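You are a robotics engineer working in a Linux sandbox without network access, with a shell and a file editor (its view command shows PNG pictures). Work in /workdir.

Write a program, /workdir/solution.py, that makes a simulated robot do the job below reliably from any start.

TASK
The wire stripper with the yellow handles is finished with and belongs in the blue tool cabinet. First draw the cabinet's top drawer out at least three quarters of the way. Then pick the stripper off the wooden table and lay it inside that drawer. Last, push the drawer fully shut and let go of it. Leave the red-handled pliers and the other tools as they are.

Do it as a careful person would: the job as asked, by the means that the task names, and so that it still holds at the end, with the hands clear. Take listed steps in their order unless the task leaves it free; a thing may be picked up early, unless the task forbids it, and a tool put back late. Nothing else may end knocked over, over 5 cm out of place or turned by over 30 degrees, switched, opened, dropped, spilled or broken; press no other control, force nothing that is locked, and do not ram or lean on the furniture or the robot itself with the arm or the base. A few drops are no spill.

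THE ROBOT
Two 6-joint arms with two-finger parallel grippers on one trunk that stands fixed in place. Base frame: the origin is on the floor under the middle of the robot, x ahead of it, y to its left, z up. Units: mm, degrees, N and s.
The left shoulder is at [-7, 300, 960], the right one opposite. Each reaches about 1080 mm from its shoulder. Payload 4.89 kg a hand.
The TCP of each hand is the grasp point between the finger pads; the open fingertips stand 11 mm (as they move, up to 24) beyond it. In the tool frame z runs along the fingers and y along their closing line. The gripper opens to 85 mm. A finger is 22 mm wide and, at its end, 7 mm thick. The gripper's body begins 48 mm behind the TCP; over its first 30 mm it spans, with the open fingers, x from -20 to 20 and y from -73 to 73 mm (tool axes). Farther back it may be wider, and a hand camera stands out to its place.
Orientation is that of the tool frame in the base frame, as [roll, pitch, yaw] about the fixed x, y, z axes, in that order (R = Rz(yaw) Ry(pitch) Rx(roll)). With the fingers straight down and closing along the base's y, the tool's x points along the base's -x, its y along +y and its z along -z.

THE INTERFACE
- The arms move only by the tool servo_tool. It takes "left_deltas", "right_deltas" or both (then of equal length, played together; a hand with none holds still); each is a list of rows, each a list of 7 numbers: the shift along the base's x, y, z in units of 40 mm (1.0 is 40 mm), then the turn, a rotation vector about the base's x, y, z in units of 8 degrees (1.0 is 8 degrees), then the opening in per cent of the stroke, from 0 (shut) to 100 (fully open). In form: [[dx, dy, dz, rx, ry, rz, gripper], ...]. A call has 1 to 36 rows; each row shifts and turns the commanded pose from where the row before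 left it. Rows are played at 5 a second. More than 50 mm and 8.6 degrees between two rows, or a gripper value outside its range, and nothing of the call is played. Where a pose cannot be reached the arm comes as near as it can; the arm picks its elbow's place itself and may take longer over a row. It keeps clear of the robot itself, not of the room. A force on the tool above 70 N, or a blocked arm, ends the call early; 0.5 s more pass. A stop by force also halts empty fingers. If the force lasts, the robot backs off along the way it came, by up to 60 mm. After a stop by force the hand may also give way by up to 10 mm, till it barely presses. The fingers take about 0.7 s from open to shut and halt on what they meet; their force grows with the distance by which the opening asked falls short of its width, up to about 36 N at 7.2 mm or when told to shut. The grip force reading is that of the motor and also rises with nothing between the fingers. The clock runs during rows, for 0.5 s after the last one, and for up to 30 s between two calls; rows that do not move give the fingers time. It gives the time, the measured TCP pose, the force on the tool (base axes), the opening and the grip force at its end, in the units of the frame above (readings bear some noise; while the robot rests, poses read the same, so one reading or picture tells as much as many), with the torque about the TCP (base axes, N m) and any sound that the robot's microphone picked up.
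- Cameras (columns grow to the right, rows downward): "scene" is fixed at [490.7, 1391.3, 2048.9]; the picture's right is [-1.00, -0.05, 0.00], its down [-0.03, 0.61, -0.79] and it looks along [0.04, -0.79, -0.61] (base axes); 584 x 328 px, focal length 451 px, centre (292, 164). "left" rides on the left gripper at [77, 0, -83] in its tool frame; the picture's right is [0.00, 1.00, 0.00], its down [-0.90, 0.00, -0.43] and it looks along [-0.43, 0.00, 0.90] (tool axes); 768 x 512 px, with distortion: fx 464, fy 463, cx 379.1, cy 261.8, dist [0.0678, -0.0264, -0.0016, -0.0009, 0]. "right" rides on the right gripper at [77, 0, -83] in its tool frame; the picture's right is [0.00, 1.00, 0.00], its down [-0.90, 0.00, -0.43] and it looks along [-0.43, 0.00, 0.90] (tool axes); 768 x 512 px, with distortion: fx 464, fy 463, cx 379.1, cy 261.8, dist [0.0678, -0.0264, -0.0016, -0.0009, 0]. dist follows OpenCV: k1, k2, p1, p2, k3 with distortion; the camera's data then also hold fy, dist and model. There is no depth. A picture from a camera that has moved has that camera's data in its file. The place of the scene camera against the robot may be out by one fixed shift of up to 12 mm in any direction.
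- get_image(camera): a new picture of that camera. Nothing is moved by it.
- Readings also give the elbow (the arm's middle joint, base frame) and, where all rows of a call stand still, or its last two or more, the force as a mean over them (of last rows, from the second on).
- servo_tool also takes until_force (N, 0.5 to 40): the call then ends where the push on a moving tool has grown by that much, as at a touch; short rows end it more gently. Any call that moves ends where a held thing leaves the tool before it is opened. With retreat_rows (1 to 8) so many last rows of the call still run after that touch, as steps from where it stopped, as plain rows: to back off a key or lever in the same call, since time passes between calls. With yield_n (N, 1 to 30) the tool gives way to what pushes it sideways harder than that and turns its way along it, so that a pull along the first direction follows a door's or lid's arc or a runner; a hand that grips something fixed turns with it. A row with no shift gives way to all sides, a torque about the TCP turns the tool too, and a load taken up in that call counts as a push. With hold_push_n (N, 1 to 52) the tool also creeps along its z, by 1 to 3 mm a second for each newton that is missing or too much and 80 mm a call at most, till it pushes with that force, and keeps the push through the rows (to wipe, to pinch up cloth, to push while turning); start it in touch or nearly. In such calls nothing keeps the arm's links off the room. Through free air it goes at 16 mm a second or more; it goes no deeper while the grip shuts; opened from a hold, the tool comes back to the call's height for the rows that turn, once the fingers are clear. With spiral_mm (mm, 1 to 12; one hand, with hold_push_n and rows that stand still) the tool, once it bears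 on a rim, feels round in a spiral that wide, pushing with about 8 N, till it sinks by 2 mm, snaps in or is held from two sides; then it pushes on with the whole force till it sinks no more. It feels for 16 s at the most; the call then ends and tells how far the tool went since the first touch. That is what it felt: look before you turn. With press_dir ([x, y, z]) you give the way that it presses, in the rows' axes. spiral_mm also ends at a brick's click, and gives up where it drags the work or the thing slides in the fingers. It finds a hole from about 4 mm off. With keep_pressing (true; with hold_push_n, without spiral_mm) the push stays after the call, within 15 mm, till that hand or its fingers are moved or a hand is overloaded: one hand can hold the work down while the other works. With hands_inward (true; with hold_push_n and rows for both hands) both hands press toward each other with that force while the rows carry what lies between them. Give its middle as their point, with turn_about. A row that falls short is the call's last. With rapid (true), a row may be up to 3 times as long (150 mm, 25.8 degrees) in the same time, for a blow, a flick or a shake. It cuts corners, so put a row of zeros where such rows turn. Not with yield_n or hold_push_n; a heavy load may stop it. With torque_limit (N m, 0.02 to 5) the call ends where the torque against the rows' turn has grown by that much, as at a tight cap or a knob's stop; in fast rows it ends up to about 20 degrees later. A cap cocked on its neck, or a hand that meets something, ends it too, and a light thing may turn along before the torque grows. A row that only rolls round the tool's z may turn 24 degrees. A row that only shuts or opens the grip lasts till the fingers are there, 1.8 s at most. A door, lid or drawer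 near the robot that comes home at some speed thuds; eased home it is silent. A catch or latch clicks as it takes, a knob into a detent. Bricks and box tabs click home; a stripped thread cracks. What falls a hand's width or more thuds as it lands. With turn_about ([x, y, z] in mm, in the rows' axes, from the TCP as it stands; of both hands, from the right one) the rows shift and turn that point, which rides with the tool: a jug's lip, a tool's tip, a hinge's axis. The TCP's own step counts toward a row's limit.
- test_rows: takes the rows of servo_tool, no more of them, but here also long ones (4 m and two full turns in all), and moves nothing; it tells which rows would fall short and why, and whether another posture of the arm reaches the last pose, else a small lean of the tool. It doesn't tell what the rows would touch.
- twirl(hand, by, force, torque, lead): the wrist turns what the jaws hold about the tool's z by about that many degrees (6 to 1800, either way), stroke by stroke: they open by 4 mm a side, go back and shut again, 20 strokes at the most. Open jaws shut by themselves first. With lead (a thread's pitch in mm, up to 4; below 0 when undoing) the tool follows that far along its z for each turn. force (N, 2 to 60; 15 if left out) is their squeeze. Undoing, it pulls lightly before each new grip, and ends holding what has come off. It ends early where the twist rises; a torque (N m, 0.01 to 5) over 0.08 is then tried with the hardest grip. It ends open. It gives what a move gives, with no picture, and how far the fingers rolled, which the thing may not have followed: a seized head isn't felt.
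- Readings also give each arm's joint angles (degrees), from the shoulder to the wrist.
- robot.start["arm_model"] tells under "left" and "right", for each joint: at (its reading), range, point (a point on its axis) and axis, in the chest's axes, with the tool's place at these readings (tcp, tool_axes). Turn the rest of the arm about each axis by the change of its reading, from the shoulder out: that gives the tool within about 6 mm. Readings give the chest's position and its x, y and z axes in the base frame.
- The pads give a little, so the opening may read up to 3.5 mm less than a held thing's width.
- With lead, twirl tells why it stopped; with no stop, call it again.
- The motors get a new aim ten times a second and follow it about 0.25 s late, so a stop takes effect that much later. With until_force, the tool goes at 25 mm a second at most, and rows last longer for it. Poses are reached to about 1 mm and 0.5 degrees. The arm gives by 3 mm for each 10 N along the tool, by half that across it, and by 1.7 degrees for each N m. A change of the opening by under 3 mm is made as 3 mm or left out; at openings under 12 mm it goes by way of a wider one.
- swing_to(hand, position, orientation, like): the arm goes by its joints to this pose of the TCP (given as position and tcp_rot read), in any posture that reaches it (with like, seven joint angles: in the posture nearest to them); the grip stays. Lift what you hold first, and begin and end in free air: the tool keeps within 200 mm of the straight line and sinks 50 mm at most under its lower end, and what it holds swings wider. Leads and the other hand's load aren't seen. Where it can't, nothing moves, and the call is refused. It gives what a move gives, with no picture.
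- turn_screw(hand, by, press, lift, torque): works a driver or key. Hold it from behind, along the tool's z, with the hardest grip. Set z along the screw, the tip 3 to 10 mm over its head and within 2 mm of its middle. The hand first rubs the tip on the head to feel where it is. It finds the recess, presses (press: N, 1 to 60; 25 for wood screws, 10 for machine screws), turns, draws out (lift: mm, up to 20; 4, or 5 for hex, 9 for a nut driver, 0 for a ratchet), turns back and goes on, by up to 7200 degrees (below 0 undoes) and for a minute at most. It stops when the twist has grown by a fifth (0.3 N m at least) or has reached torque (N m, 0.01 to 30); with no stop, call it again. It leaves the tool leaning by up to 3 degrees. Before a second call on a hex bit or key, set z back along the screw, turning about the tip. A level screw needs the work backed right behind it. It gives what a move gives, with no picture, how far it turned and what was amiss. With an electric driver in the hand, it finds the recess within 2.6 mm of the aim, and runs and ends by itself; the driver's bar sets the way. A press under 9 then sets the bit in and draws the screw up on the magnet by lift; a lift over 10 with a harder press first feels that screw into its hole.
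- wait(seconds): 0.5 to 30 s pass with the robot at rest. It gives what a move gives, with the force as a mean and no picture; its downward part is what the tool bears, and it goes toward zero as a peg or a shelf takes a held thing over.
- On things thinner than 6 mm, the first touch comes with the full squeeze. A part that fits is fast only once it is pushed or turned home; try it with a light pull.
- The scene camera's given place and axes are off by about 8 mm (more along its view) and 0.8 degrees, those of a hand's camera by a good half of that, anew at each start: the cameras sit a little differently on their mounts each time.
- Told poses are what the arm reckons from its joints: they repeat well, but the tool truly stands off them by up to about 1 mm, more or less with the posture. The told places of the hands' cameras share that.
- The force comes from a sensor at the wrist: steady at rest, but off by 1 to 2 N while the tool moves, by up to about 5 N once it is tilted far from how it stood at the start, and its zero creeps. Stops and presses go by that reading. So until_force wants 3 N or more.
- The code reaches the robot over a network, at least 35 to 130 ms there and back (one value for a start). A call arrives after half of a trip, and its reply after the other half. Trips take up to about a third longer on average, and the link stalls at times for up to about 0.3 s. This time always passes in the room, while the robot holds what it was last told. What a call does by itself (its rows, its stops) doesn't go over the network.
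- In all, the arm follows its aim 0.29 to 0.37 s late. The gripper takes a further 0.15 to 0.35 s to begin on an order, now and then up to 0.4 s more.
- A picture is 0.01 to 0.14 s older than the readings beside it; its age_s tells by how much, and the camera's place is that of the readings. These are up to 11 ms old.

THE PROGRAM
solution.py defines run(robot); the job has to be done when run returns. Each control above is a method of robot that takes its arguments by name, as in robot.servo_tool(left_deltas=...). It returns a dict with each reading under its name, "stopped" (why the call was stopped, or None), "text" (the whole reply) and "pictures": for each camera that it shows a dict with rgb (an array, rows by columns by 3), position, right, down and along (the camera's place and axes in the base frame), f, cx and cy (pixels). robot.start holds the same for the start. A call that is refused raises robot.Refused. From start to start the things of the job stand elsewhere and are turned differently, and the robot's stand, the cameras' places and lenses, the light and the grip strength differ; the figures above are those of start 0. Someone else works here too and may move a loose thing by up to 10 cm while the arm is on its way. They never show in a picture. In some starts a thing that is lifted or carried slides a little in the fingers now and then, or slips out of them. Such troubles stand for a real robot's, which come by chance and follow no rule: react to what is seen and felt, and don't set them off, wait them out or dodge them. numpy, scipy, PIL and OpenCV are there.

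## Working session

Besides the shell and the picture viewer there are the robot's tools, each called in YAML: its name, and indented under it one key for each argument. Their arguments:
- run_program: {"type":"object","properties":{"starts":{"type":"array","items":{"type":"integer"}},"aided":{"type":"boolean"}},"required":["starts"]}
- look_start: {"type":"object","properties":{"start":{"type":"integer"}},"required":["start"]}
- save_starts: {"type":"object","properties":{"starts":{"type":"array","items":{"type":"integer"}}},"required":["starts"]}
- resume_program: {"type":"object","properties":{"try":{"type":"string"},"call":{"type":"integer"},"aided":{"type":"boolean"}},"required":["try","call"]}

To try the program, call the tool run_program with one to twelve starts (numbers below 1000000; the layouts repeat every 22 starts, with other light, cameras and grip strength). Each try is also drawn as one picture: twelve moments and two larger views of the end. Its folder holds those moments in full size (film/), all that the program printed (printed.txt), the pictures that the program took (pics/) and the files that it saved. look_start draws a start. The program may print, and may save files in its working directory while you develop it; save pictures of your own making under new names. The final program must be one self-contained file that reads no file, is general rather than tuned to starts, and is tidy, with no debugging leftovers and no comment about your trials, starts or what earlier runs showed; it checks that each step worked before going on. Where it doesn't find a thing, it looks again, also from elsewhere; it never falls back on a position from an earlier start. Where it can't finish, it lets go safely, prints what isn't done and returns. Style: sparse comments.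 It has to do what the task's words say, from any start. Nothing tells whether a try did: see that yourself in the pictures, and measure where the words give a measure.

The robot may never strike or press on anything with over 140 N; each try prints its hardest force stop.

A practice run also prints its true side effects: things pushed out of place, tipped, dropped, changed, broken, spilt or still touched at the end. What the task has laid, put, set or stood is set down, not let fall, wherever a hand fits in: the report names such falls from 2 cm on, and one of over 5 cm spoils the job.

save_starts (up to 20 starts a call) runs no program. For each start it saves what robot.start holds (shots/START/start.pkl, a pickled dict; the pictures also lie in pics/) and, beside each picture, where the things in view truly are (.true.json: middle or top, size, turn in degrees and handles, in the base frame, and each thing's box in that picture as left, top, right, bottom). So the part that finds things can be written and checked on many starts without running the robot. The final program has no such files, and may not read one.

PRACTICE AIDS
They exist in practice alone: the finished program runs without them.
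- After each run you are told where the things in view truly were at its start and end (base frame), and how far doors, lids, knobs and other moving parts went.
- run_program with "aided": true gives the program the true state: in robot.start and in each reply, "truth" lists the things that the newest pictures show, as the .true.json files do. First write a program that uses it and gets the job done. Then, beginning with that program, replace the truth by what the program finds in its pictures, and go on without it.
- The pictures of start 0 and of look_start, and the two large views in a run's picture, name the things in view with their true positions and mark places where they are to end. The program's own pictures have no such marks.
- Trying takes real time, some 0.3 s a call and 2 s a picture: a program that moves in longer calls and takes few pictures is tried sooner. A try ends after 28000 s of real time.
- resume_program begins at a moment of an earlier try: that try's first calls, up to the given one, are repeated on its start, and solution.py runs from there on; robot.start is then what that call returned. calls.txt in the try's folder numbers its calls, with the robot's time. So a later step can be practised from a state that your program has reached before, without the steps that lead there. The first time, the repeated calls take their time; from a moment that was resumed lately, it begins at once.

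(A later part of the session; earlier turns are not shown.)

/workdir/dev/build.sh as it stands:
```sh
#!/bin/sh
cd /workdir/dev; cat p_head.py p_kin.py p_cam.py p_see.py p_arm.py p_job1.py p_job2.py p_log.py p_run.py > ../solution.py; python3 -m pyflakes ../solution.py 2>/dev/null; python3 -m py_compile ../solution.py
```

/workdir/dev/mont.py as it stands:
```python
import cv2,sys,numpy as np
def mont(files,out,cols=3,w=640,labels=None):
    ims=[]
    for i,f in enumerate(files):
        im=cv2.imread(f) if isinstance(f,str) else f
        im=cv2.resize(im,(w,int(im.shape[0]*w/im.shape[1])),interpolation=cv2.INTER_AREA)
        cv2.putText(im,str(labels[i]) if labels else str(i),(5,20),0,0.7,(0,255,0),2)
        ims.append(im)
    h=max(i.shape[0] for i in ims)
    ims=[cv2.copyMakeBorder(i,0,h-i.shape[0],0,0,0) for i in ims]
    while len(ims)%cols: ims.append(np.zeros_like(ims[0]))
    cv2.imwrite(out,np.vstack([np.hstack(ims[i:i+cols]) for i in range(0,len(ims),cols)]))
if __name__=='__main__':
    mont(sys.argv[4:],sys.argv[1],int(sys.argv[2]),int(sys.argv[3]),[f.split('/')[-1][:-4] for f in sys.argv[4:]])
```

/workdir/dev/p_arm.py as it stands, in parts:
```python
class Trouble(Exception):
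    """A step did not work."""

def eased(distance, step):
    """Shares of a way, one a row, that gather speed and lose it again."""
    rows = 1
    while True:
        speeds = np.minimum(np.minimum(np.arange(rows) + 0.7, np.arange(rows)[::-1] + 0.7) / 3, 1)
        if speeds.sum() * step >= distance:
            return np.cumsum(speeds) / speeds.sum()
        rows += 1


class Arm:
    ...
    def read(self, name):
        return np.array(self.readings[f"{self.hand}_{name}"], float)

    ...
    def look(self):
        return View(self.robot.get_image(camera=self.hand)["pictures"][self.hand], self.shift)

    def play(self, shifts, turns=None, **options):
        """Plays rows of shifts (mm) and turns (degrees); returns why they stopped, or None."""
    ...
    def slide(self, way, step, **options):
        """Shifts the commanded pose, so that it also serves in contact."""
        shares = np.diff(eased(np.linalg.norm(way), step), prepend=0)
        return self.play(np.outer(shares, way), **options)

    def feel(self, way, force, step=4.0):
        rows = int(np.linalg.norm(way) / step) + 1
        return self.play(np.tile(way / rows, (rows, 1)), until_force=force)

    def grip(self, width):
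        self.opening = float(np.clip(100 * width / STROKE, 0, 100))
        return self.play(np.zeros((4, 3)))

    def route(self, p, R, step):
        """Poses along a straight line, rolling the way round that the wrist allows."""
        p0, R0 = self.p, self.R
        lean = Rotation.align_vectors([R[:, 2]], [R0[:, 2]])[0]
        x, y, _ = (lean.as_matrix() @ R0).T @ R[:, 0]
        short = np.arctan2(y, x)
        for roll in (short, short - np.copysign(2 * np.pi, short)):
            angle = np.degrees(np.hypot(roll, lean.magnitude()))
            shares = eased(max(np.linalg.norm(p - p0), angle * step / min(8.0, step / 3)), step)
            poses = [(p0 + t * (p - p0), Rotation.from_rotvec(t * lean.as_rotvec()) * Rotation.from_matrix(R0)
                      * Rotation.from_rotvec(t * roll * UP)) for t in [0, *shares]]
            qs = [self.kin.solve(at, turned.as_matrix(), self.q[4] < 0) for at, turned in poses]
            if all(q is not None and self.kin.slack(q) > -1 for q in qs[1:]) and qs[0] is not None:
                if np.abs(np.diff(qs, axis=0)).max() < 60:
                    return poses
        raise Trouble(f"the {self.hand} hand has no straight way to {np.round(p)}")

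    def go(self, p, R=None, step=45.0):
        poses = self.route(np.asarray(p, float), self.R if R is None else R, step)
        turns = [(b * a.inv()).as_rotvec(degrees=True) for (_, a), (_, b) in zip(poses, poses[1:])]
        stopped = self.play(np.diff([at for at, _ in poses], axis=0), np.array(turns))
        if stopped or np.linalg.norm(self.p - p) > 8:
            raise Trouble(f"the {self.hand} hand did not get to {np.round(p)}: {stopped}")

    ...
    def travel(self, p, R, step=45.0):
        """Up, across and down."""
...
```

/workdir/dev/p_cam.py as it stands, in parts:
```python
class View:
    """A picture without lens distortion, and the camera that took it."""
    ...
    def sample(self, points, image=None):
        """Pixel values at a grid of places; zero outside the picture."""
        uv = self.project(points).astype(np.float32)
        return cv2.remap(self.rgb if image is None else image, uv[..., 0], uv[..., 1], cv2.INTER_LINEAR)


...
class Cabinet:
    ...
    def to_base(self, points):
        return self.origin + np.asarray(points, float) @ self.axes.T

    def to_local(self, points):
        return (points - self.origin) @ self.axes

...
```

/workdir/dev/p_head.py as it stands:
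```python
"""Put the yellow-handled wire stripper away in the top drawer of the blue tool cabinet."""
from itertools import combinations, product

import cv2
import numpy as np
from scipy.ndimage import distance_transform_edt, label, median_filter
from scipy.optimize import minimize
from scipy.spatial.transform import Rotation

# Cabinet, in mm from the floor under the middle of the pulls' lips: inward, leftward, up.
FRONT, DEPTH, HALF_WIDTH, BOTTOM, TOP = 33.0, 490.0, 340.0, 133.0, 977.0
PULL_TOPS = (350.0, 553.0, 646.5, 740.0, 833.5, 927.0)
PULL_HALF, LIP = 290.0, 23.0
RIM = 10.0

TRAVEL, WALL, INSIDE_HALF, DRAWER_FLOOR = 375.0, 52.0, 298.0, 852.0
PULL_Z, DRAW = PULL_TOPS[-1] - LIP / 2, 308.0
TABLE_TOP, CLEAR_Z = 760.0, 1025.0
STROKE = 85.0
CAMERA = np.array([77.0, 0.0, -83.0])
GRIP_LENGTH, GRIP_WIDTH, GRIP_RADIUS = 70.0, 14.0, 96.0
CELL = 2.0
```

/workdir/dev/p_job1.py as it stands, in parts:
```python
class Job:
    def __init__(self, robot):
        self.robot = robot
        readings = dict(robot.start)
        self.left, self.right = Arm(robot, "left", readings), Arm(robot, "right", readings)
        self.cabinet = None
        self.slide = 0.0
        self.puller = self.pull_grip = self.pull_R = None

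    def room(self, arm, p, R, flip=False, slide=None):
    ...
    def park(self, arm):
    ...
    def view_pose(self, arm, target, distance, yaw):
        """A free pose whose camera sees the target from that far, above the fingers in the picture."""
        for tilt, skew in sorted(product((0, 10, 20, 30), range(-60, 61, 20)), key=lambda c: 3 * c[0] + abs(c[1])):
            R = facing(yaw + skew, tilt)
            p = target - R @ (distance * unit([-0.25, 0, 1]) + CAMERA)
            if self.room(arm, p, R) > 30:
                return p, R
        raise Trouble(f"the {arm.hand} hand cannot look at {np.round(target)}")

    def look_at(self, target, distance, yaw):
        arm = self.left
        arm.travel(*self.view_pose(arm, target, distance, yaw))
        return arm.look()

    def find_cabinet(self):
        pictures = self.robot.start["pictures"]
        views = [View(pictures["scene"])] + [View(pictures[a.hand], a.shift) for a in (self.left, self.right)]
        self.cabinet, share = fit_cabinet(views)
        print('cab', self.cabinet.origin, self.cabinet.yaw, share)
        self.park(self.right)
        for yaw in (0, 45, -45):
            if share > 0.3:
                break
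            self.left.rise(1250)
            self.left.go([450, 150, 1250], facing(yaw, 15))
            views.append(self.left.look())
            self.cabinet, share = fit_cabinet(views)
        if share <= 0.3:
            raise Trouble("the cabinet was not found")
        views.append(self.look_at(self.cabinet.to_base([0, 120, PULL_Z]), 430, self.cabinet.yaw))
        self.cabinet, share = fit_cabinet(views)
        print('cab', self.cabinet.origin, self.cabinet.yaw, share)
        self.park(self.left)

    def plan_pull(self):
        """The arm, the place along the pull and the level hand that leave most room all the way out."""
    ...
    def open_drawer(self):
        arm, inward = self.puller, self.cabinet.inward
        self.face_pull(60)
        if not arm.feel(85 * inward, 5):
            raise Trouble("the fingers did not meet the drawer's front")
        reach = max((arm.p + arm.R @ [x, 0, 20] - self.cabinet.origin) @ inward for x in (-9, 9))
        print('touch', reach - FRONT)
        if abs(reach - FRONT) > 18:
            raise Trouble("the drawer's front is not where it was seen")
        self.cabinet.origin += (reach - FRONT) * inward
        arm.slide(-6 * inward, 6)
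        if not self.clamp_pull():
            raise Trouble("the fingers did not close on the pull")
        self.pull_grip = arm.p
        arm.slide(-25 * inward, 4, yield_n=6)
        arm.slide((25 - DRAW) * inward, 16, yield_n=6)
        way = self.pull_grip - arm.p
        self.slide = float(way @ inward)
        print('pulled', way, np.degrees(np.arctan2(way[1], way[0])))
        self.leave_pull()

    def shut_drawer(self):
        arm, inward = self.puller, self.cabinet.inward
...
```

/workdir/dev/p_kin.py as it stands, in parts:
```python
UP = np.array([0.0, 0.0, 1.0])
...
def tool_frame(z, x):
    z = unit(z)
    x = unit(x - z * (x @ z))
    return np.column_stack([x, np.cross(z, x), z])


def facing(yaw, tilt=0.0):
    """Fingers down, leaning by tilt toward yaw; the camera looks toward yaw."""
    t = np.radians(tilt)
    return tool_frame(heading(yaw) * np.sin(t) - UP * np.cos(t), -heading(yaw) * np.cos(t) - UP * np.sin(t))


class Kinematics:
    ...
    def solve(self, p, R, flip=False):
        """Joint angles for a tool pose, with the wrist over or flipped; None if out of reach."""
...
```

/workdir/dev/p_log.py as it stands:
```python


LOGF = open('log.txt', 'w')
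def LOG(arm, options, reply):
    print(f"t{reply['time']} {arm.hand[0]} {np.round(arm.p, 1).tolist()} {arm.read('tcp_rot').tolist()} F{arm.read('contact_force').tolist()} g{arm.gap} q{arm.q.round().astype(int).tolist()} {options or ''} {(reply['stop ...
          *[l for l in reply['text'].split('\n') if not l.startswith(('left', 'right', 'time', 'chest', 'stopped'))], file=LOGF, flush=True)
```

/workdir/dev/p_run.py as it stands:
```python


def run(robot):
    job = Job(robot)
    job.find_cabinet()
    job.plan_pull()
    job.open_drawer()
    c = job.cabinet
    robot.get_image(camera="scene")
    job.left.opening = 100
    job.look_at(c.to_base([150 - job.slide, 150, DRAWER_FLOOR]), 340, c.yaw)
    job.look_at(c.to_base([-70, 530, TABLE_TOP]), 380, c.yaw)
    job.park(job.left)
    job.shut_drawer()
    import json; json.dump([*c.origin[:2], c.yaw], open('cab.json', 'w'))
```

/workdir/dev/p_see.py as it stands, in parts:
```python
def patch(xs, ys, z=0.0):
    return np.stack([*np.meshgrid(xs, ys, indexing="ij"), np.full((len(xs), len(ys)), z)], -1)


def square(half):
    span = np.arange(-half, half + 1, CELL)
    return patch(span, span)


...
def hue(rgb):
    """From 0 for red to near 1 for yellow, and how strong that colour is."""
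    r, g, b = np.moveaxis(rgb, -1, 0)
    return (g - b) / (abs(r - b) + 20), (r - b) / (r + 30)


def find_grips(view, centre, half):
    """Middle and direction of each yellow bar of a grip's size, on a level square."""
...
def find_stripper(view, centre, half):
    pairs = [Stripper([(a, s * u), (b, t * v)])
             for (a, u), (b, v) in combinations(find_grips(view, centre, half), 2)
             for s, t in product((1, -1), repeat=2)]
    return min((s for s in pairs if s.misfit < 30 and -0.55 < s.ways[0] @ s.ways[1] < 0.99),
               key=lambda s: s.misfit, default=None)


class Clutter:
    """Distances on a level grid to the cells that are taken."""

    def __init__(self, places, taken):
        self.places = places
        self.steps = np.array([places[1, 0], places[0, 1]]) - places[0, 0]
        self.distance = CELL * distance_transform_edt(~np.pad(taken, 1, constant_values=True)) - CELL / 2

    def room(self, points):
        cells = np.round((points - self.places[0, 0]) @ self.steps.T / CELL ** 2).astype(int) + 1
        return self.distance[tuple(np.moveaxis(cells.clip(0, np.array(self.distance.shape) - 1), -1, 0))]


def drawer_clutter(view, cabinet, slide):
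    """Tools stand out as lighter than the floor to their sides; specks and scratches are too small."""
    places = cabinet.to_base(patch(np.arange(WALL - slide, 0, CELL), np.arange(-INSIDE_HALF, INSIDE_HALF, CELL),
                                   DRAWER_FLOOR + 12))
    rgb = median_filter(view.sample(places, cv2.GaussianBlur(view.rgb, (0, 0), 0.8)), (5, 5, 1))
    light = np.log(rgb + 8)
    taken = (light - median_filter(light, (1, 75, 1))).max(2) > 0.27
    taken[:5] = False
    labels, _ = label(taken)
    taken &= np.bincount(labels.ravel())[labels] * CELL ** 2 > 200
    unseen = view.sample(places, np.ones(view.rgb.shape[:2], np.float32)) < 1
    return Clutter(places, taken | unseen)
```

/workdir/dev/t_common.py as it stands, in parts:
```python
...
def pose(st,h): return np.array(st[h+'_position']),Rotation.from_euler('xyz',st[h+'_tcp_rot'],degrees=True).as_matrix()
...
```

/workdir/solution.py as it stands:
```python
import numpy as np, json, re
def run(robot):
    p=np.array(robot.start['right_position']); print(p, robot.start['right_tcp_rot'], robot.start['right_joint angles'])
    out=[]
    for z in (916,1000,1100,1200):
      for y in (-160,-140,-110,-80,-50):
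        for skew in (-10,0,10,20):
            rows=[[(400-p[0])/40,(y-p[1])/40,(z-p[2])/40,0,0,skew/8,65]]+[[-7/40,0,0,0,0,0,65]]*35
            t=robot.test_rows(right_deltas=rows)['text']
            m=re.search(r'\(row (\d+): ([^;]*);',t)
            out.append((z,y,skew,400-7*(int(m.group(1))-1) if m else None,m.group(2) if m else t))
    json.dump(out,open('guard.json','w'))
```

View /workdir/dev/m.png

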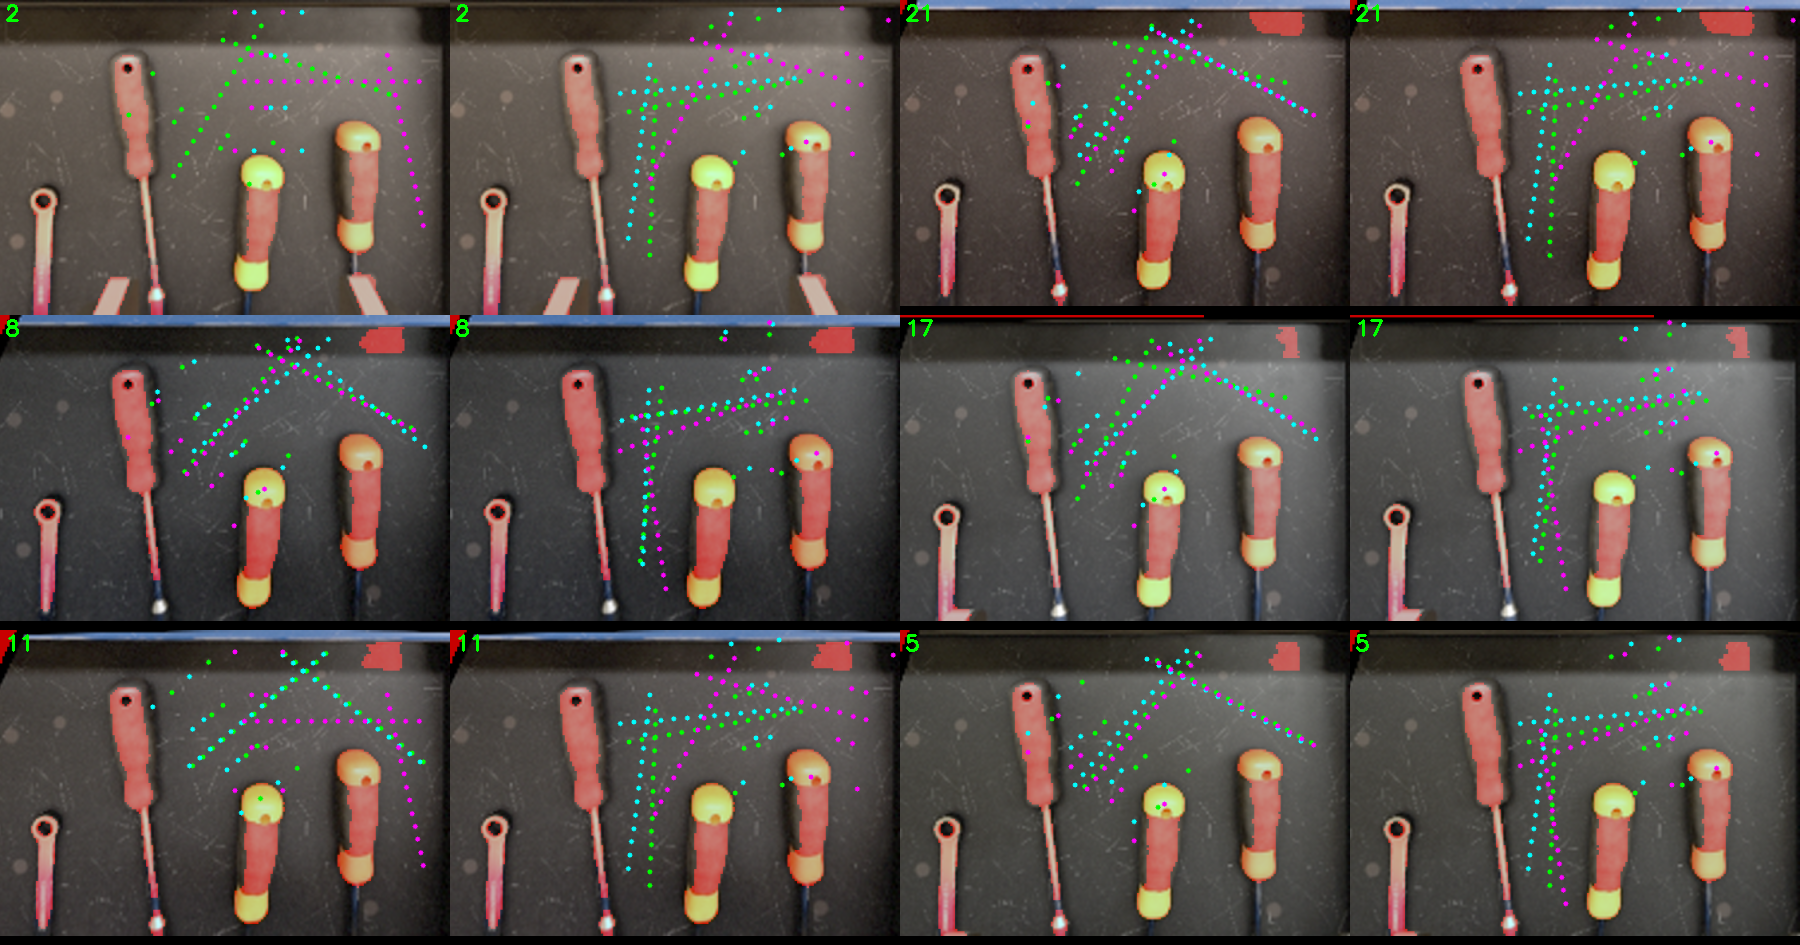

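```bash
cd /workdir/dev; python3 - <<'E'
s=open('p_see.py').read()
s=s[:s.index("class Clutter:")]
s+='''class Clutter:
    """Distances on a level grid to the cells that anything but the stripper takes."""

    def __init__(self, places, taken, stripper):
        if stripper:
            taken = taken & (np.linalg.norm(places[..., None, :2] - stripper.spine()[:, :2], axis=-1).min(-1) > 12)
        self.places = places
        self.steps = np.array([places[1, 0], places[0, 1]]) - places[0, 0]
        self.distance = CELL * distance_transform_edt(~np.pad(taken, 1, constant_values=True)) - CELL / 2

    def room(self, points):
        cells = np.round((points - self.places[0, 0]) @ self.steps.T / CELL ** 2).astype(int) + 1
        return self.distance[tuple(np.moveaxis(cells.clip(0, np.array(self.distance.shape) - 1), -1, 0))]


def table_clutter(view, stripper):
    """Whatever is not wood-coloured, as far as the table top goes."""
    places = stripper.centre + square(180)
    tone, strength = hue(view.sample(places))
    wood = binary_opening((tone > 0.22) & (strength > 0.3), iterations=1)
    top = np.zeros(wood.shape, np.uint8)
    cv2.fillConvexPoly(top, cv2.convexHull(cv2.findNonZero(wood.astype(np.uint8))), 1)
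    return Clutter(places, binary_erosion(top, iterations=2) & ~wood, stripper)


def drawer_clutter(view, cabinet, slide, stripper):
    """Whatever differs from the floor to its sides and is larger than a stain, and all that is not seen."""
    places = cabinet.to_base(patch(np.arange(WALL - slide, 0, CELL), np.arange(-INSIDE_HALF, INSIDE_HALF, CELL),
                                   DRAWER_FLOOR + 12))
    light = np.log(median_filter(view.sample(places, cv2.GaussianBlur(view.rgb, (0, 0), 0.8)), (5, 5, 1)) + 8)
    taken = abs(light - median_filter(light, (1, 75, 1))).max(2) > 0.33
    taken[:5] = False
    labels, _ = label(taken)
    taken &= np.bincount(labels.ravel())[labels] * CELL ** 2 > 200
    unseen = view.sample(places, np.ones(view.rgb.shape[:2], np.float32)) < 0.5
    unseen[:5] = False
    return Clutter(places, taken | unseen, stripper)
'''
open('p_see.py','w').write(s)
s=open('p_head.py').read()
s=s.replace("import distance_transform_edt","import binary_erosion, binary_opening, distance_transform_edt")
s=s.replace("INSIDE_HALF, DRAWER_FLOOR = 375.0, 52.0, 298.0","INSIDE_HALF, DRAWER_FLOOR = 375.0, 52.0, 294.0")
s+='''GRIP_LEVEL, FINGER_REACH, AJAR = 8.0, 24.0, 30.0
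FINGERS = np.array(list(product((-6, 6), (-22, -12, 12, 22), [0])), float)
KNUCKLES = np.array(list(product((-20, 20), (-56, 56), [0])), float)
'''
open('p_head.py','w').write(s)
s=open('p_job1.py').read()
s=s.replace('''        self.slide = float(way @ inward)
''','''        self.slide = float(way @ inward)
        grip = self.cabinet.to_local(self.pull_grip)
        self.cabinet = Cabinet(0, 0, np.degrees(np.arctan2(way[1], way[0])))
        self.cabinet.origin = self.pull_grip - self.cabinet.to_base(grip)
''')
s=s.replace("def look_at(self, target, distance, yaw):","def look_at(self, target, distance):").replace("distance, yaw))\n        return arm.look()","distance, self.cabinet.yaw))\n        return arm.look()")
s=s.replace("430, self.cabinet.yaw))","430))")
s=s.replace("        print('cab', self.cabinet.origin, self.cabinet.yaw, share)\n","",1)
s=s.replace("print(","DBG(")
s=s.replace("        self.slide = 0.0\n","        self.slide = 0.0\n        self.last_seen, self.missed = [], []\n")
open('p_job1.py','w').write(s)
open('p_log.py','a').write('''
def DBG(*a):
    print('#', *[np.round(x, 1) if isinstance(x, (float, np.ndarray)) else x for x in a], file=LOGF, flush=True)
''')
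open('p_run.py','w').write('''

def run(robot):
    job = Job(robot)
    job.find_cabinet()
    job.plan_pull()
    job.open_drawer()
    job.stow()
    job.park(job.left)
    job.shut_drawer()
''')
E
cat > p_job2.py <<'E'

    def room_in_drawer(self, points):
        local = self.cabinet.to_local(points)
        return np.minimum(local[..., 0] - (WALL - self.slide), INSIDE_HALF - abs(local[..., 1]))

    def search_drawer(self):
        target = self.cabinet.to_base([140 - self.slide, 150, DRAWER_FLOOR + GRIP_LEVEL])
        view = self.look_at(target, 350)
        stripper = find_stripper(view, target, 300)
        if stripper and self.room_in_drawer(stripper.centre) < 0:
            stripper = None
        return stripper, drawer_clutter(view, self.cabinet, self.slide, stripper)

    def table_places(self):
        """Where to look: where the stripper last lay, where the room's camera sees a grip, then all round."""
        yield from self.last_seen[-1:]
        ahead = np.array([500, 300, TABLE_TOP + GRIP_LEVEL])
        scene = View(self.robot.get_image(camera="scene")["pictures"]["scene"])
        yield from [middle for middle, _ in find_grips(scene, ahead, 600)[:2]]
        for inward, leftward in product((-80, 120, -250), (HALF_WIDTH + 220, HALF_WIDTH + 420)):
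            yield self.cabinet.to_base([inward, leftward, ahead[2]])

    def search_table(self):
        for target in self.table_places():
            try:
                stripper = find_stripper(self.look_at(target, 540), target, 400)
                if stripper:
                    view = self.look_at(stripper.centre, 350)
                    stripper = find_stripper(view, stripper.centre, 260)
            except OutOfReach:
                continue
            if stripper:
                self.last_seen.append(stripper.centre)
                return stripper, table_clutter(view, stripper)
        raise Trouble("the stripper was not found")

    def plan_rest(self, spine, floor):
        """Room and hand pose at which a stripper, given in the tool's frame, lies freest on the drawer's floor."""
        arm = self.left
        spots = floor.places[::2, ::2].reshape(-1, 3)
        spots = spots[(floor.room(spots) > 15) & (self.cabinet.to_local(spots)[:, 0] < -90)]
        spots[:, 2] = DRAWER_FLOOR + FINGER_REACH + 1
        far = np.linalg.norm(spots - arm.kin.base, axis=1)
        poses = []
        for yaw in range(0, 360, 5):
            R = facing(self.cabinet.yaw + yaw)
            room = np.minimum(floor.room(spots[:, None] + np.vstack([spine, FINGERS]) @ R.T).min(1) - GRIP_WIDTH / 2,
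                              self.room_in_drawer(spots[:, None] + KNUCKLES @ R.T).min(1) + 4)
            scores = np.minimum(room, 20) - 0.05 * far
            poses += [(scores[i], room[i], spots[i], R) for i in np.argsort(-scores)[:8]]
        for _, room, p, R in sorted(poses, key=lambda pose: -pose[0]):
            if min(self.room(arm, at, R) for at in (p, np.array([*p[:2], CLEAR_Z]))) > 12:
                return room, p, R
        return -np.inf, None, None

    def plan_grasp(self, stripper, clutter, floor):
        """The place on a grip and the way round that leave most room, here and in the drawer."""
        arm, plans = self.left, []
        for i, sign in product((0, 1), (1, -1)):
            middle, way = stripper.middles[i], stripper.ways[i]
            R = tool_frame(-UP, sign * way)
            other_arm = np.split(stripper.spine(), 2)[1 - i]
            options = []
            for along in range(-18, 19, 6):
                p = middle + along * way + (FINGER_REACH + 1 - GRIP_LEVEL) * UP
                fingers = p + FINGERS @ R.T
                room = min(clutter.room(fingers).min(),
                           np.linalg.norm(fingers[:, None, :2] - other_arm[:, :2], axis=2).min() - GRIP_WIDTH / 2)
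                if min(self.room(arm, p + up * UP, R) for up in (0, 150)) > 5:
                    tried = sum(np.linalg.norm(p - miss) < 10 for miss in self.missed)
                    options.append((3 * min(room, 9) - 0.15 * along - 15 * tried, p))
            if options:
                score, p = max(options, key=lambda option: option[0])
                room, rest, rest_R = self.plan_rest((stripper.spine() - p) @ R, floor)
                DBG('option', i, sign, score, float(room), self.cabinet.to_local(p))
                if room > -GRIP_WIDTH:
                    roll = abs(arm.kin.solve(p, R)[5] - arm.kin.solve(rest, rest_R)[5])
                    aside = max(self.cabinet.to_local(p)[1] - HALF_WIDTH - 250, 0)
                    plans.append((score + min(room, 12) - 0.02 * roll - 0.3 * aside, i, p, R))
        if not plans:
            raise Trouble("the hand has no room to move the stripper into the drawer")
        return max(plans, key=lambda plan: plan[0])[1:]

    def grip_near(self, middle, way, distance, degrees):
        """The grip that the hand's camera sees about there, if any."""
        for seen, along in find_grips(self.left.look(), middle, 90):
            DBG('grip', (seen - middle) @ self.left.R, float(np.degrees(np.arcsin(np.cross(way, along)[2]))))
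            if np.linalg.norm(seen - middle) < distance and abs(along @ way) > np.cos(np.radians(degrees)):
                return seen, along * np.sign(along @ way)
        return None

    def pick(self, stripper, clutter, floor):
        """Takes the stripper by a grip; returns that grip and the spine in the tool's frame, or None."""
        arm = self.left
        i, p, R = self.plan_grasp(stripper, clutter, floor)
        middle, way = stripper.middles[i], stripper.ways[i]
        held = (middle - p) @ R, way @ R, (stripper.spine() - p) @ R
        arm.opening = 100 * AJAR / STROKE
        arm.travel(p + 110 * UP, R)
        arm.go(p + 55 * UP, R, 15)
        seen = self.grip_near(middle, way, 10, 8)
        if seen is None:
            return None
        R = tool_frame(-UP, seen[1] * np.sign(way @ R[:, 0]))
        p = seen[0] - R @ held[0]
        arm.go(p + 55 * UP, R, 15)
        if arm.lower(p[2] - 7, 4):
            arm.slide(2.5 * UP, 3)
        else:
            arm.slide(6 * UP, 3)
        arm.grip(0)
        DBG('gripped', arm.p - p, arm.gap)
        if abs(arm.gap - GRIP_WIDTH + 1.5) > 3.5:
            self.missed.append(p)
            return None
        return held

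    def lay(self, held, floor):
        arm = self.left
        middle, way, spine = held
        _, p, R = self.plan_rest(spine, floor)
        arm.go(arm.p + 40 * UP, step=8)
        self.grip_near(arm.p + arm.R @ middle, arm.R @ way, 40, 20)
        arm.travel(np.array([*p[:2], CLEAR_Z]), R, 30)
        arm.go(p + 95 * UP, R, 20)
        self.grip_near(arm.p + arm.R @ middle, arm.R @ way, 40, 20)
        arm.lower(p[2] - 8, 8)
        DBG('down', arm.p - p, self.cabinet.to_local(p), arm.gap)

    def let_go(self):
        arm = self.left
        arm.grip(AJAR)
        arm.slide(50 * UP, 12)

    def stow(self):
        laid = False
        for _ in range(6):
            stripper, floor = self.search_drawer()
            if stripper:
                DBG('in drawer', self.room_in_drawer(stripper.spine()).min(), floor.room(stripper.spine()).min(), stripper.misfit)
            if laid and stripper and self.room_in_drawer(stripper.spine()).min() > 0:
                return
            stripper, clutter = (stripper, floor) if stripper else self.search_table()
            laid = False
            try:
                held = self.pick(stripper, clutter, floor)
                if held:
                    self.lay(held, floor)
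                    laid = True
            except Trouble as trouble:
                print('trouble', trouble, self.left.gap)
                if self.left.opening == 0 and self.left.gap > 5:
                    raise
            self.let_go()
        raise Trouble("the stripper is not in the drawer")
E
python3 - <<'E'
s=open('/workdir/dev/p_arm.py').read()
s=s.replace('''def eased(''','''class OutOfReach(Trouble):
    """A move was not begun."""


def eased(''')
s=s.replace('''raise Trouble(f"the {self.hand} hand has no straight''','''raise OutOfReach(f"the {self.hand} hand has no straight''')
s=s.replace('''    def grip(self, width):''','''    def lower(self, z, force):
        """Feels its way down to z, the last part slowly."""
        return (self.p[2] > z + 20 and self.feel((z + 16 - self.p[2]) * UP, force)
                or self.feel((z - self.p[2]) * UP, force, 1.5))

    def grip(self, width):''')
open('/workdir/dev/p_arm.py','w').write(s)
s=open('/workdir/dev/p_job1.py').read()
s=s.replace('''raise Trouble(f"the {arm.hand} hand cannot look''','''raise OutOfReach(f"the {arm.hand} hand cannot look''')
open('/workdir/dev/p_job1.py','w').write(s)
E
./build.sh
```

```text
(no output)
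```

run_program:
  starts: [19,11,5]

```text
start 19: the program ran to its end; ended at 150 s after 61 calls; force stops 0; side effects: none; picture: runs/010_start19/film.png
truly, at the start (base frame, mm): top tool cabinet drawer middle [751.0, -320.0, 872.0], slid to 0.0 (shut 0.0, open 375.0); wire stripper middle [419.0, 224.0, 766.0], turned -157.0 degrees; stripper handle middle [504.0, 173.0, 765.0], turned to 90.0 degrees (shut 7.0, open 105.0)
truly, at the end (base frame, mm): top tool cabinet drawer middle [751.0, -320.0, 872.0], slid to 0.0 (shut 0.0, open 375.0); wire stripper middle [713.0, -134.0, 858.0], turned 130.0 degrees; medium claw finger middle [388.0, 563.0, 1069.0], turned to 0.0 degrees (shut 26.0, open -9.0); short claw finger middle [526.0, 520.0, 1074.0], turned to 0.0 degrees (shut 26.0, open -9.0); long claw finger middle [496.0, 667.0, 1062.0], turned to 0.0 degrees (shut 26.0, open -9.0); claw hub middle [468.0, 576.0, 956.0], slid to -0.0 (shut -16.0, open 5.0)
truly, parts that move: top tool cabinet drawer slides from 0 (shut) to 375 (open) mm: 0 at the start, 0 to 306.7 on the way, 0 at the end; stripper handle turns from 7 (shut) to 105 (open) degrees: 90 at the start, 90 to 90.5 on the way, 90.5 at the end; medium claw finger turns from 26 (shut) to -9 (open) degrees: 0 at the start, 0 to 0 on the way, 0 at the end; short claw finger turns from 26 (shut) to -9 (open) degrees: 0 at the start, 0 to 0 on the way, 0 at the end; long claw finger turns from 26 (shut) to -9 (open) degrees: 0 at the start, 0 to 0 on the way, 0 at the end; claw hub slides from -16 (shut) to 5 (open) mm: -0 at the start, -0 to -0 on the way, -0 at the end; second tool cabinet drawer slides from 0 (shut) to 375 (open) mm: 0 at the start, 0 to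 0 on the way, 0 at the end; third tool cabinet drawer slides from 0 (shut) to 375 (open) mm: 0 at the start, 0 to 0 on the way, 0 at the end

start 11: the program ran to its end; ended at 161 s after 61 calls; force stops 0; side effects: none; picture: runs/010_start11/film.png
truly, at the start (base frame, mm): top tool cabinet drawer middle [951.0, -320.0, 872.0], slid to 0.0 (shut 0.0, open 375.0); wire stripper middle [725.0, 222.0, 768.0], turned -161.0 degrees
truly, at the end (base frame, mm): top tool cabinet drawer middle [951.0, -320.0, 872.0], slid to 0.0 (shut 0.0, open 375.0); wire stripper middle [912.0, -195.0, 858.0], turned -35.0 degrees; medium claw finger middle [587.0, 563.0, 1069.0], turned to 0.0 degrees (shut 26.0, open -9.0); short claw finger middle [726.0, 520.0, 1074.0], turned to 0.0 degrees (shut 26.0, open -9.0); long claw finger middle [696.0, 667.0, 1062.0], turned to 0.0 degrees (shut 26.0, open -9.0)
truly, parts that move: top tool cabinet drawer slides from 0 (shut) to 375 (open) mm: 0 at the start, 0 to 306.6 on the way, 0 at the end; medium claw finger turns from 26 (shut) to -9 (open) degrees: 0 at the start, 0 to 0 on the way, 0 at the end; long claw finger turns from 26 (shut) to -9 (open) degrees: 0 at the start, 0 to 0 on the way, 0 at the end; stripper handle turns from 7 (shut) to 105 (open) degrees: 90.2 at the start, 73.5 to 90.3 on the way, 76.7 at the end; second tool cabinet drawer slides from 0 (shut) to 375 (open) mm: 0 at the start, 0 to 0 on the way, 0 at the end; third tool cabinet drawer slides from 0 (shut) to 375 (open) mm: 0 at the start, 0 to 0 on the way, 0 at the end; fourth tool cabinet drawer slides from 0 (shut) to 375 (open) mm: 0 at the start, 0 to 0 on the way, 0 at the end; short claw finger turns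 from 26 (shut) to -9 (open) degrees: 0 at the start, 0 to 0 on the way, 0 at the end

start 5: the program ran to its end; ended at 162 s after 62 calls; force stops 0; side effects: none; picture: runs/010_start5/film.png
truly, at the start (base frame, mm): top tool cabinet drawer middle [934.0, 482.0, 872.0], slid to 0.0 (shut 0.0, open 375.0); wire stripper middle [350.0, 689.0, 766.0], turned -36.0 degrees; adapter plug middle [544.0, 832.0, 769.0], turned -25.0 degrees; ferrite bead middle [403.0, 817.0, 768.0], turned 8.0 degrees; stripper handle middle [346.0, 791.0, 771.0], turned to 93.4 degrees (shut 7.0, open 105.0)
truly, at the end (base frame, mm): top tool cabinet drawer middle [934.0, 482.0, 872.0], slid to 0.0 (shut 0.0, open 375.0); wire stripper middle [770.0, 590.0, 858.0], turned 176.0 degrees
truly, parts that move: top tool cabinet drawer slides from 0 (shut) to 375 (open) mm: 0 at the start, 0 to 305.1 on the way, 0 at the end; stripper handle turns from 7 (shut) to 105 (open) degrees: 93.4 at the start, 93.4 to 98.7 on the way, 98.7 at the end; second tool cabinet drawer slides from 0 (shut) to 375 (open) mm: 0 at the start, 0 to 0 on the way, 0 at the end; third tool cabinet drawer slides from 0 (shut) to 375 (open) mm: 0 at the start, 0 to 0 on the way, 0 at the end; fourth tool cabinet drawer slides from 0 (shut) to 375 (open) mm: 0 at the start, 0 to 0 on the way, 0 at the end; short claw finger turns from 26 (shut) to -9 (open) degrees: 0 at the start, 0 to 0 on the way, 0 at the end; medium claw finger turns from 26 (shut) to -9 (open) degrees: 0 at the start, 0 to 0 on the way, 0 at the end; claw hub slides from -16 (shut) to 5 (open) mm: -0 at the start, -0 to -0 on the way, -0 at the end
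```

```bash
cd /workdir; cat > dev/lg.sh <<'E'
#!/bin/sh
# log of the stow part
sed -n '/^# pulled/,/^# shut/p' /workdir/runs/$1/log.txt | sed 's/stopped in row \([0-9]*\) (left hand): the force on the tool changed.*/TOUCH\1/; s/ q\[[^]]*\]//; s/until_force/uf/' | cut -c1-190 | tail -n +6 | head -n -${2:-11}
E
chmod +x dev/lg.sh; dev/lg.sh 010_start11; for s in 19 5; do dev/lg.sh 010_start$s | grep -e '^#' -e TOUCH; done; python3 dev/mont.py dev/m.png 4 480 $(ls runs/010_start11/pics/*left.png | tail -n 8) $(ls runs/010_start5/pics/*left.png | tail -n 4)
```

```text
t56.6 l [567.9, -176.0, 1200.4] [-179.9, 9.7, -179.9] F[-0.1, -0.2, 0.0] g85.0  
t58.3 l [569.0, -175.5, 1111.0] [-179.9, 10.2, -179.8] F[0.0, -0.1, 0.0] g85.0  
t62.2 l [630.2, 208.1, 1208.9] [-180.0, 0.2, 179.7] F[-0.3, -0.6, -0.2] g85.0  
t64.6 l [748.7, 195.6, 1109.4] [179.9, 0.0, -179.8] F[-0.6, -0.1, 0.5] g85.0  
t66.2 l [748.0, 195.4, 1024.2] [179.9, 0.0, -179.8] F[0.0, -0.1, 0.5] g85.0  
# option 0 1 -0.3 12.0 [ 16.1 488.1 785. ]
# option 0 -1 -0.3 12.0 [ 16.1 488.1 785. ]
# option 1 1 29.7 4.0 [-84.4 540.8 785. ]
# option 1 -1 29.7 10.0 [-84.4 540.8 785. ]
t72.9 l [703.0, 214.3, 1024.1] [179.9, -0.1, 12.3] F[-0.2, -0.3, 0.0] g30.1  
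t74.7 l [702.5, 215.6, 894.5] [179.9, -0.1, 12.4] F[-0.6, 0.0, 0.3] g30.1  
t76.8 l [703.4, 215.8, 840.5] [-179.7, 0.1, 12.9] F[0.5, -0.1, 0.2] g30.1  
# grip [-1.9 -2.8  0. ] -0.1
t78.0 l [699.8, 217.3, 840.3] [179.9, -0.1, 12.4] F[0.0, 0.1, 0.5] g30.1  
t81.2 l [699.7, 217.7, 793.5] [179.9, -0.1, 12.4] F[-0.5, 0.0, 0.5] g30.1 {'uf': 4} 
t83.8 l [700.2, 217.7, 783.5] [179.9, -0.1, 12.4] F[0.0, -0.1, 0.3] g30.1 {'uf': 4} TOUCH10
t85.1 l [700.0, 217.6, 785.8] [179.9, -0.1, 12.4] F[-0.1, 0.1, 0.2] g30.1  
t87.0 l [700.0, 217.5, 785.8] [180.0, -0.1, 12.4] F[-0.1, -0.3, 0.0] g14.3  
# gripped [-0.3 -0.2  0.8] 14.3
t89.5 l [699.6, 217.6, 826.0] [180.0, 0.0, 12.4] F[0.2, -0.2, -1.3] g14.3  
# grip [-13.   -1.3  -0. ] 0.9
t92.3 l [699.3, 217.8, 1024.9] [180.0, 0.0, 12.4] F[0.3, -0.1, -1.3] g14.3  
t96.8 l [625.5, -212.3, 1024.6] [180.0, 0.1, 140.1] F[0.1, 0.3, -0.9] g14.3  
t98.6 l [624.7, -210.9, 972.6] [-180.0, -0.3, 140.1] F[0.0, 0.1, -0.6] g14.3  
t103.8 l [624.8, -210.6, 885.0] [179.9, -0.4, 140.1] F[-0.2, -0.4, 0.2] g14.0 {'uf': 8} 
t106.4 l [626.1, -211.1, 876.4] [179.8, 0.0, 140.0] F[-0.4, -0.1, 0.8] g14.0 {'uf': 8} TOUCH10
# down [ 1.3  0.3 -0.6] [-162.6  114.   877. ] 14.0
t108.2 l [624.8, -211.1, 876.6] [179.8, 0.0, 140.0] F[0.1, 0.1, 0.3] g29.7  
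t110.3 l [624.7, -211.1, 926.3] [179.8, 0.0, 140.0] F[-0.4, 0.3, 0.1] g29.7  
t112.0 l [625.5, -210.9, 1024.6] [-179.8, -0.3, 140.0] F[0.4, -0.1, -0.3] g29.7  
t114.3 l [567.4, -175.6, 1112.0] [179.7, 10.2, -179.8] F[0.8, 0.3, -0.6] g29.7  
# option 0 1 -0.3 16.0 [-82.9 496.5 785. ]
# option 0 -1 -0.3 16.0 [-82.9 496.5 785. ]
# option 1 1 29.7 6.7 [-188.5  540.9  785. ]
# option 1 -1 29.7 6.7 [-188.5  540.9  785. ]
# grip [ 2.7 -0.5  0. ] -0.0
t75.1 l [395.2, 216.7, 783.5] [179.7, -0.1, -162.3] F[0.4, 0.7, 1.2] g29.6 {'uf': 4} TOUCH10
# gripped [-0.1 -0.5  0.8] 14.4
# grip [7.6 0.3 0. ] 0.9
# grip [10.7 -0.3  0. ] 0.3
t96.3 l [392.2, -112.9, 877.2] [-179.8, 0.4, 125.3] F[-0.1, -0.1, 0.4] g14.1 {'uf': 8} TOUCH9
# down [ 0.9 -0.2  0.2] [-195.1  210.   877. ] 14.1
# option 0 1 29.7 6.6 [-100.5  538.3  785. ]
# option 0 -1 29.7 6.6 [-100.5  538.3  785. ]
# option 1 -1 16.7 13.3 [-31.7 637.8 785. ]
# grip [-1.8  0.3  0. ] 0.5
t83.0 l [366.9, 673.8, 783.8] [-179.9, 0.1, -41.4] F[-0.1, 0.5, 1.2] g29.9 {'uf': 4} TOUCH11
# gripped [-0.1  0.3  1.1] 14.0
# grip [12.5  1.2  0. ] 0.7
# grip [13.  -0.3 -0. ] -0.3
t107.0 l [531.5, 377.7, 878.3] [179.9, 0.0, 170.1] F[0.0, 0.5, 1.2] g14.0 {'uf': 8} TOUCH8
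# down [0.2 0.4 1.3] [-193.8  214.   877. ] 14.0
```

View /workdir/dev/m.png

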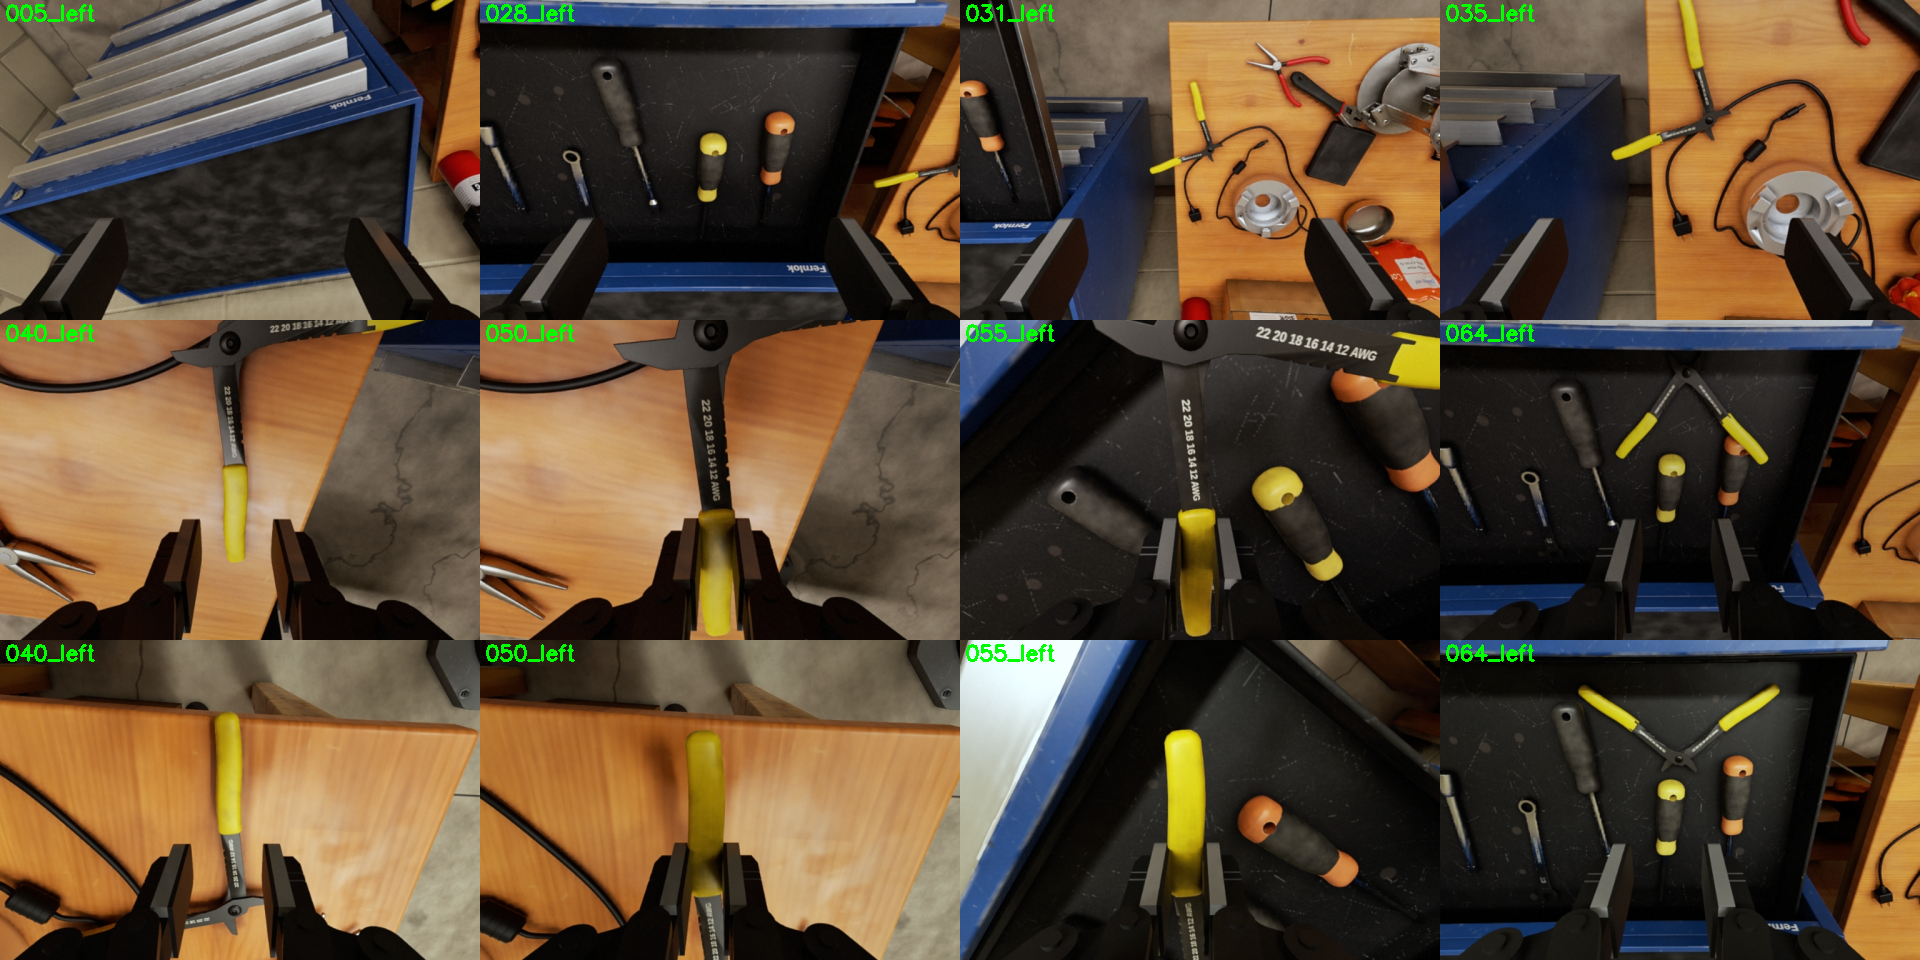

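```bash
cd /workdir; grep -n -e '87.0 s' -e '89.5 s' -e '92.3 s' -e '96.8 s' runs/010_start11/calls.txt; cp solution.py dev/sol_v1.py; cat >> solution.py <<'E'

def run(robot):
    start = dict(robot.start)
    class A(Arm):
        def __init__(s):
            s.robot, s.hand, s.readings, s.opening = robot, 'left', start, 0.0
    a = A()
    def hinge(tag):
        r = robot.get_image(camera='left')
        t = {o['name']: o for o in r['truth']} if isinstance(r['truth'], list) else r['truth']
        print(tag, np.round(a.p), t.get('stripper handle', {}).get('now'), t.get('stripper handle', {}).get('axis'), t.get('wire stripper', {}).get('tilt'))
    hinge('start')
    a.slide(40*UP, 8); hinge('lifted')
    a.slide(200*UP, 30); hinge('up')
    robot.wait(seconds=3); hinge('waited')
    a.slide(np.array([-74,-430,0.]), 30); hinge('across')
    sh = np.diff(eased(128, 8), prepend=0)
    a.play(np.zeros((len(sh),3)), np.outer(sh, [0,0,128])); hinge('rolled')
    a.play(np.zeros((len(sh),3)), np.outer(sh, [0,0,-128])); hinge('rolled back')
    sh = np.diff(eased(128, 3), prepend=0)
    a.play(np.zeros((len(sh),3)), np.outer(sh, [0,0,128])); hinge('rolled slowly')
E
```

```text
35:35 87.0 s servo_tool
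36:36 89.5 s servo_tool
37:37 89.5 s get_image
38:38 92.3 s servo_tool
39:39 96.8 s servo_tool
```

resume_program:
  try: "010_start11"
  call: 35
  aided: true

```text
start 11: the program ran to its end; ended at 120 s after 16 calls; force stops 0; side effects: stripper is still touched; picture: runs/011_start11/film.png
truly, at the start (base frame, mm): top tool cabinet drawer middle [951.0, -320.0, 872.0], slid to 0.0 (shut 0.0, open 375.0); wire stripper middle [725.0, 222.0, 768.0], turned -161.0 degrees
truly, at the end (base frame, mm): top tool cabinet drawer middle [645.0, -320.0, 872.0], slid to 306.6 (shut 0.0, open 375.0); wire stripper middle [606.0, -196.0, 1008.0], turned -34.0 degrees; top tool cabinet drawer inside top [734.0, -320.0, 852.0], turned -90.0 degrees; stripper handle middle [608.0, -99.0, 1005.0], turned to 86.6 degrees (shut 7.0, open 105.0); nut driver middle [685.0, -276.0, 867.0], turned 7.0 degrees; flat screwdriver middle [768.0, -188.0, 867.0], turned -6.0 degrees; cross screwdriver middle [734.0, -100.0, 867.0], turned 0.0 degrees; spanner middle [774.0, -364.0, 856.0], turned -2.0 degrees; extension bar middle [726.0, -452.0, 861.0], turned -4.0 degrees; socket middle [708.0, -540.0, 866.0], turned 7.0 degrees; second tool cabinet drawer middle [951.0, -320.0, 779.0], slid to 0.0 (shut 0.0, open 375.0)
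truly, parts that move: top tool cabinet drawer slides from 0 (shut) to 375 (open) mm: 0 at the start, 0 to 306.6 on the way, 306.6 at the end; medium claw finger turns from 26 (shut) to -9 (open) degrees: 0 at the start, 0 to 0 on the way, 0 at the end; long claw finger turns from 26 (shut) to -9 (open) degrees: 0 at the start, 0 to 0 on the way, 0 at the end; stripper handle turns from 7 (shut) to 105 (open) degrees: 90.2 at the start, 80.4 to 90.3 on the way, 86.6 at the end; second tool cabinet drawer slides from 0 (shut) to 375 (open) mm: 0 at the start, 0 to 0 on the way, 0 at the end; third tool cabinet drawer slides from 0 (shut) to 375 (open) mm: 0 at the start, 0 to 0 on the way, 0 at the end; fourth tool cabinet drawer slides from 0 (shut) to 375 (open) mm: 0 at the start, 0 to 0 on the way, 0 at the end; pliers handle turns from 0 (shut) to 48 (open) degrees: 34 at the start, 34 to 34 on the way, 34 at the end
start [700. 217. 786.] 90.3 [-0.02, -0.09, 1.0] 5
lifted [700. 218. 826.] 90.3 [-0.02, -0.09, 1.0] 5
up [ 700.  219. 1026.] 90.3 [-0.02, -0.09, 1.0] 5
waited [ 700.  219. 1026.] 90.3 [-0.02, -0.09, 1.0] 5
across [ 626. -212. 1026.] 90.2 [-0.02, -0.09, 1.0] 5
rolled [ 626. -212. 1026.] 80.4 [0.08, 0.04, 1.0] 5
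rolled back [ 626. -212. 1026.] 86.7 [-0.02, -0.08, 1.0] 5
rolled slowly [ 626. -212. 1026.] 86.6 [0.08, 0.04, 1.0] 5
```

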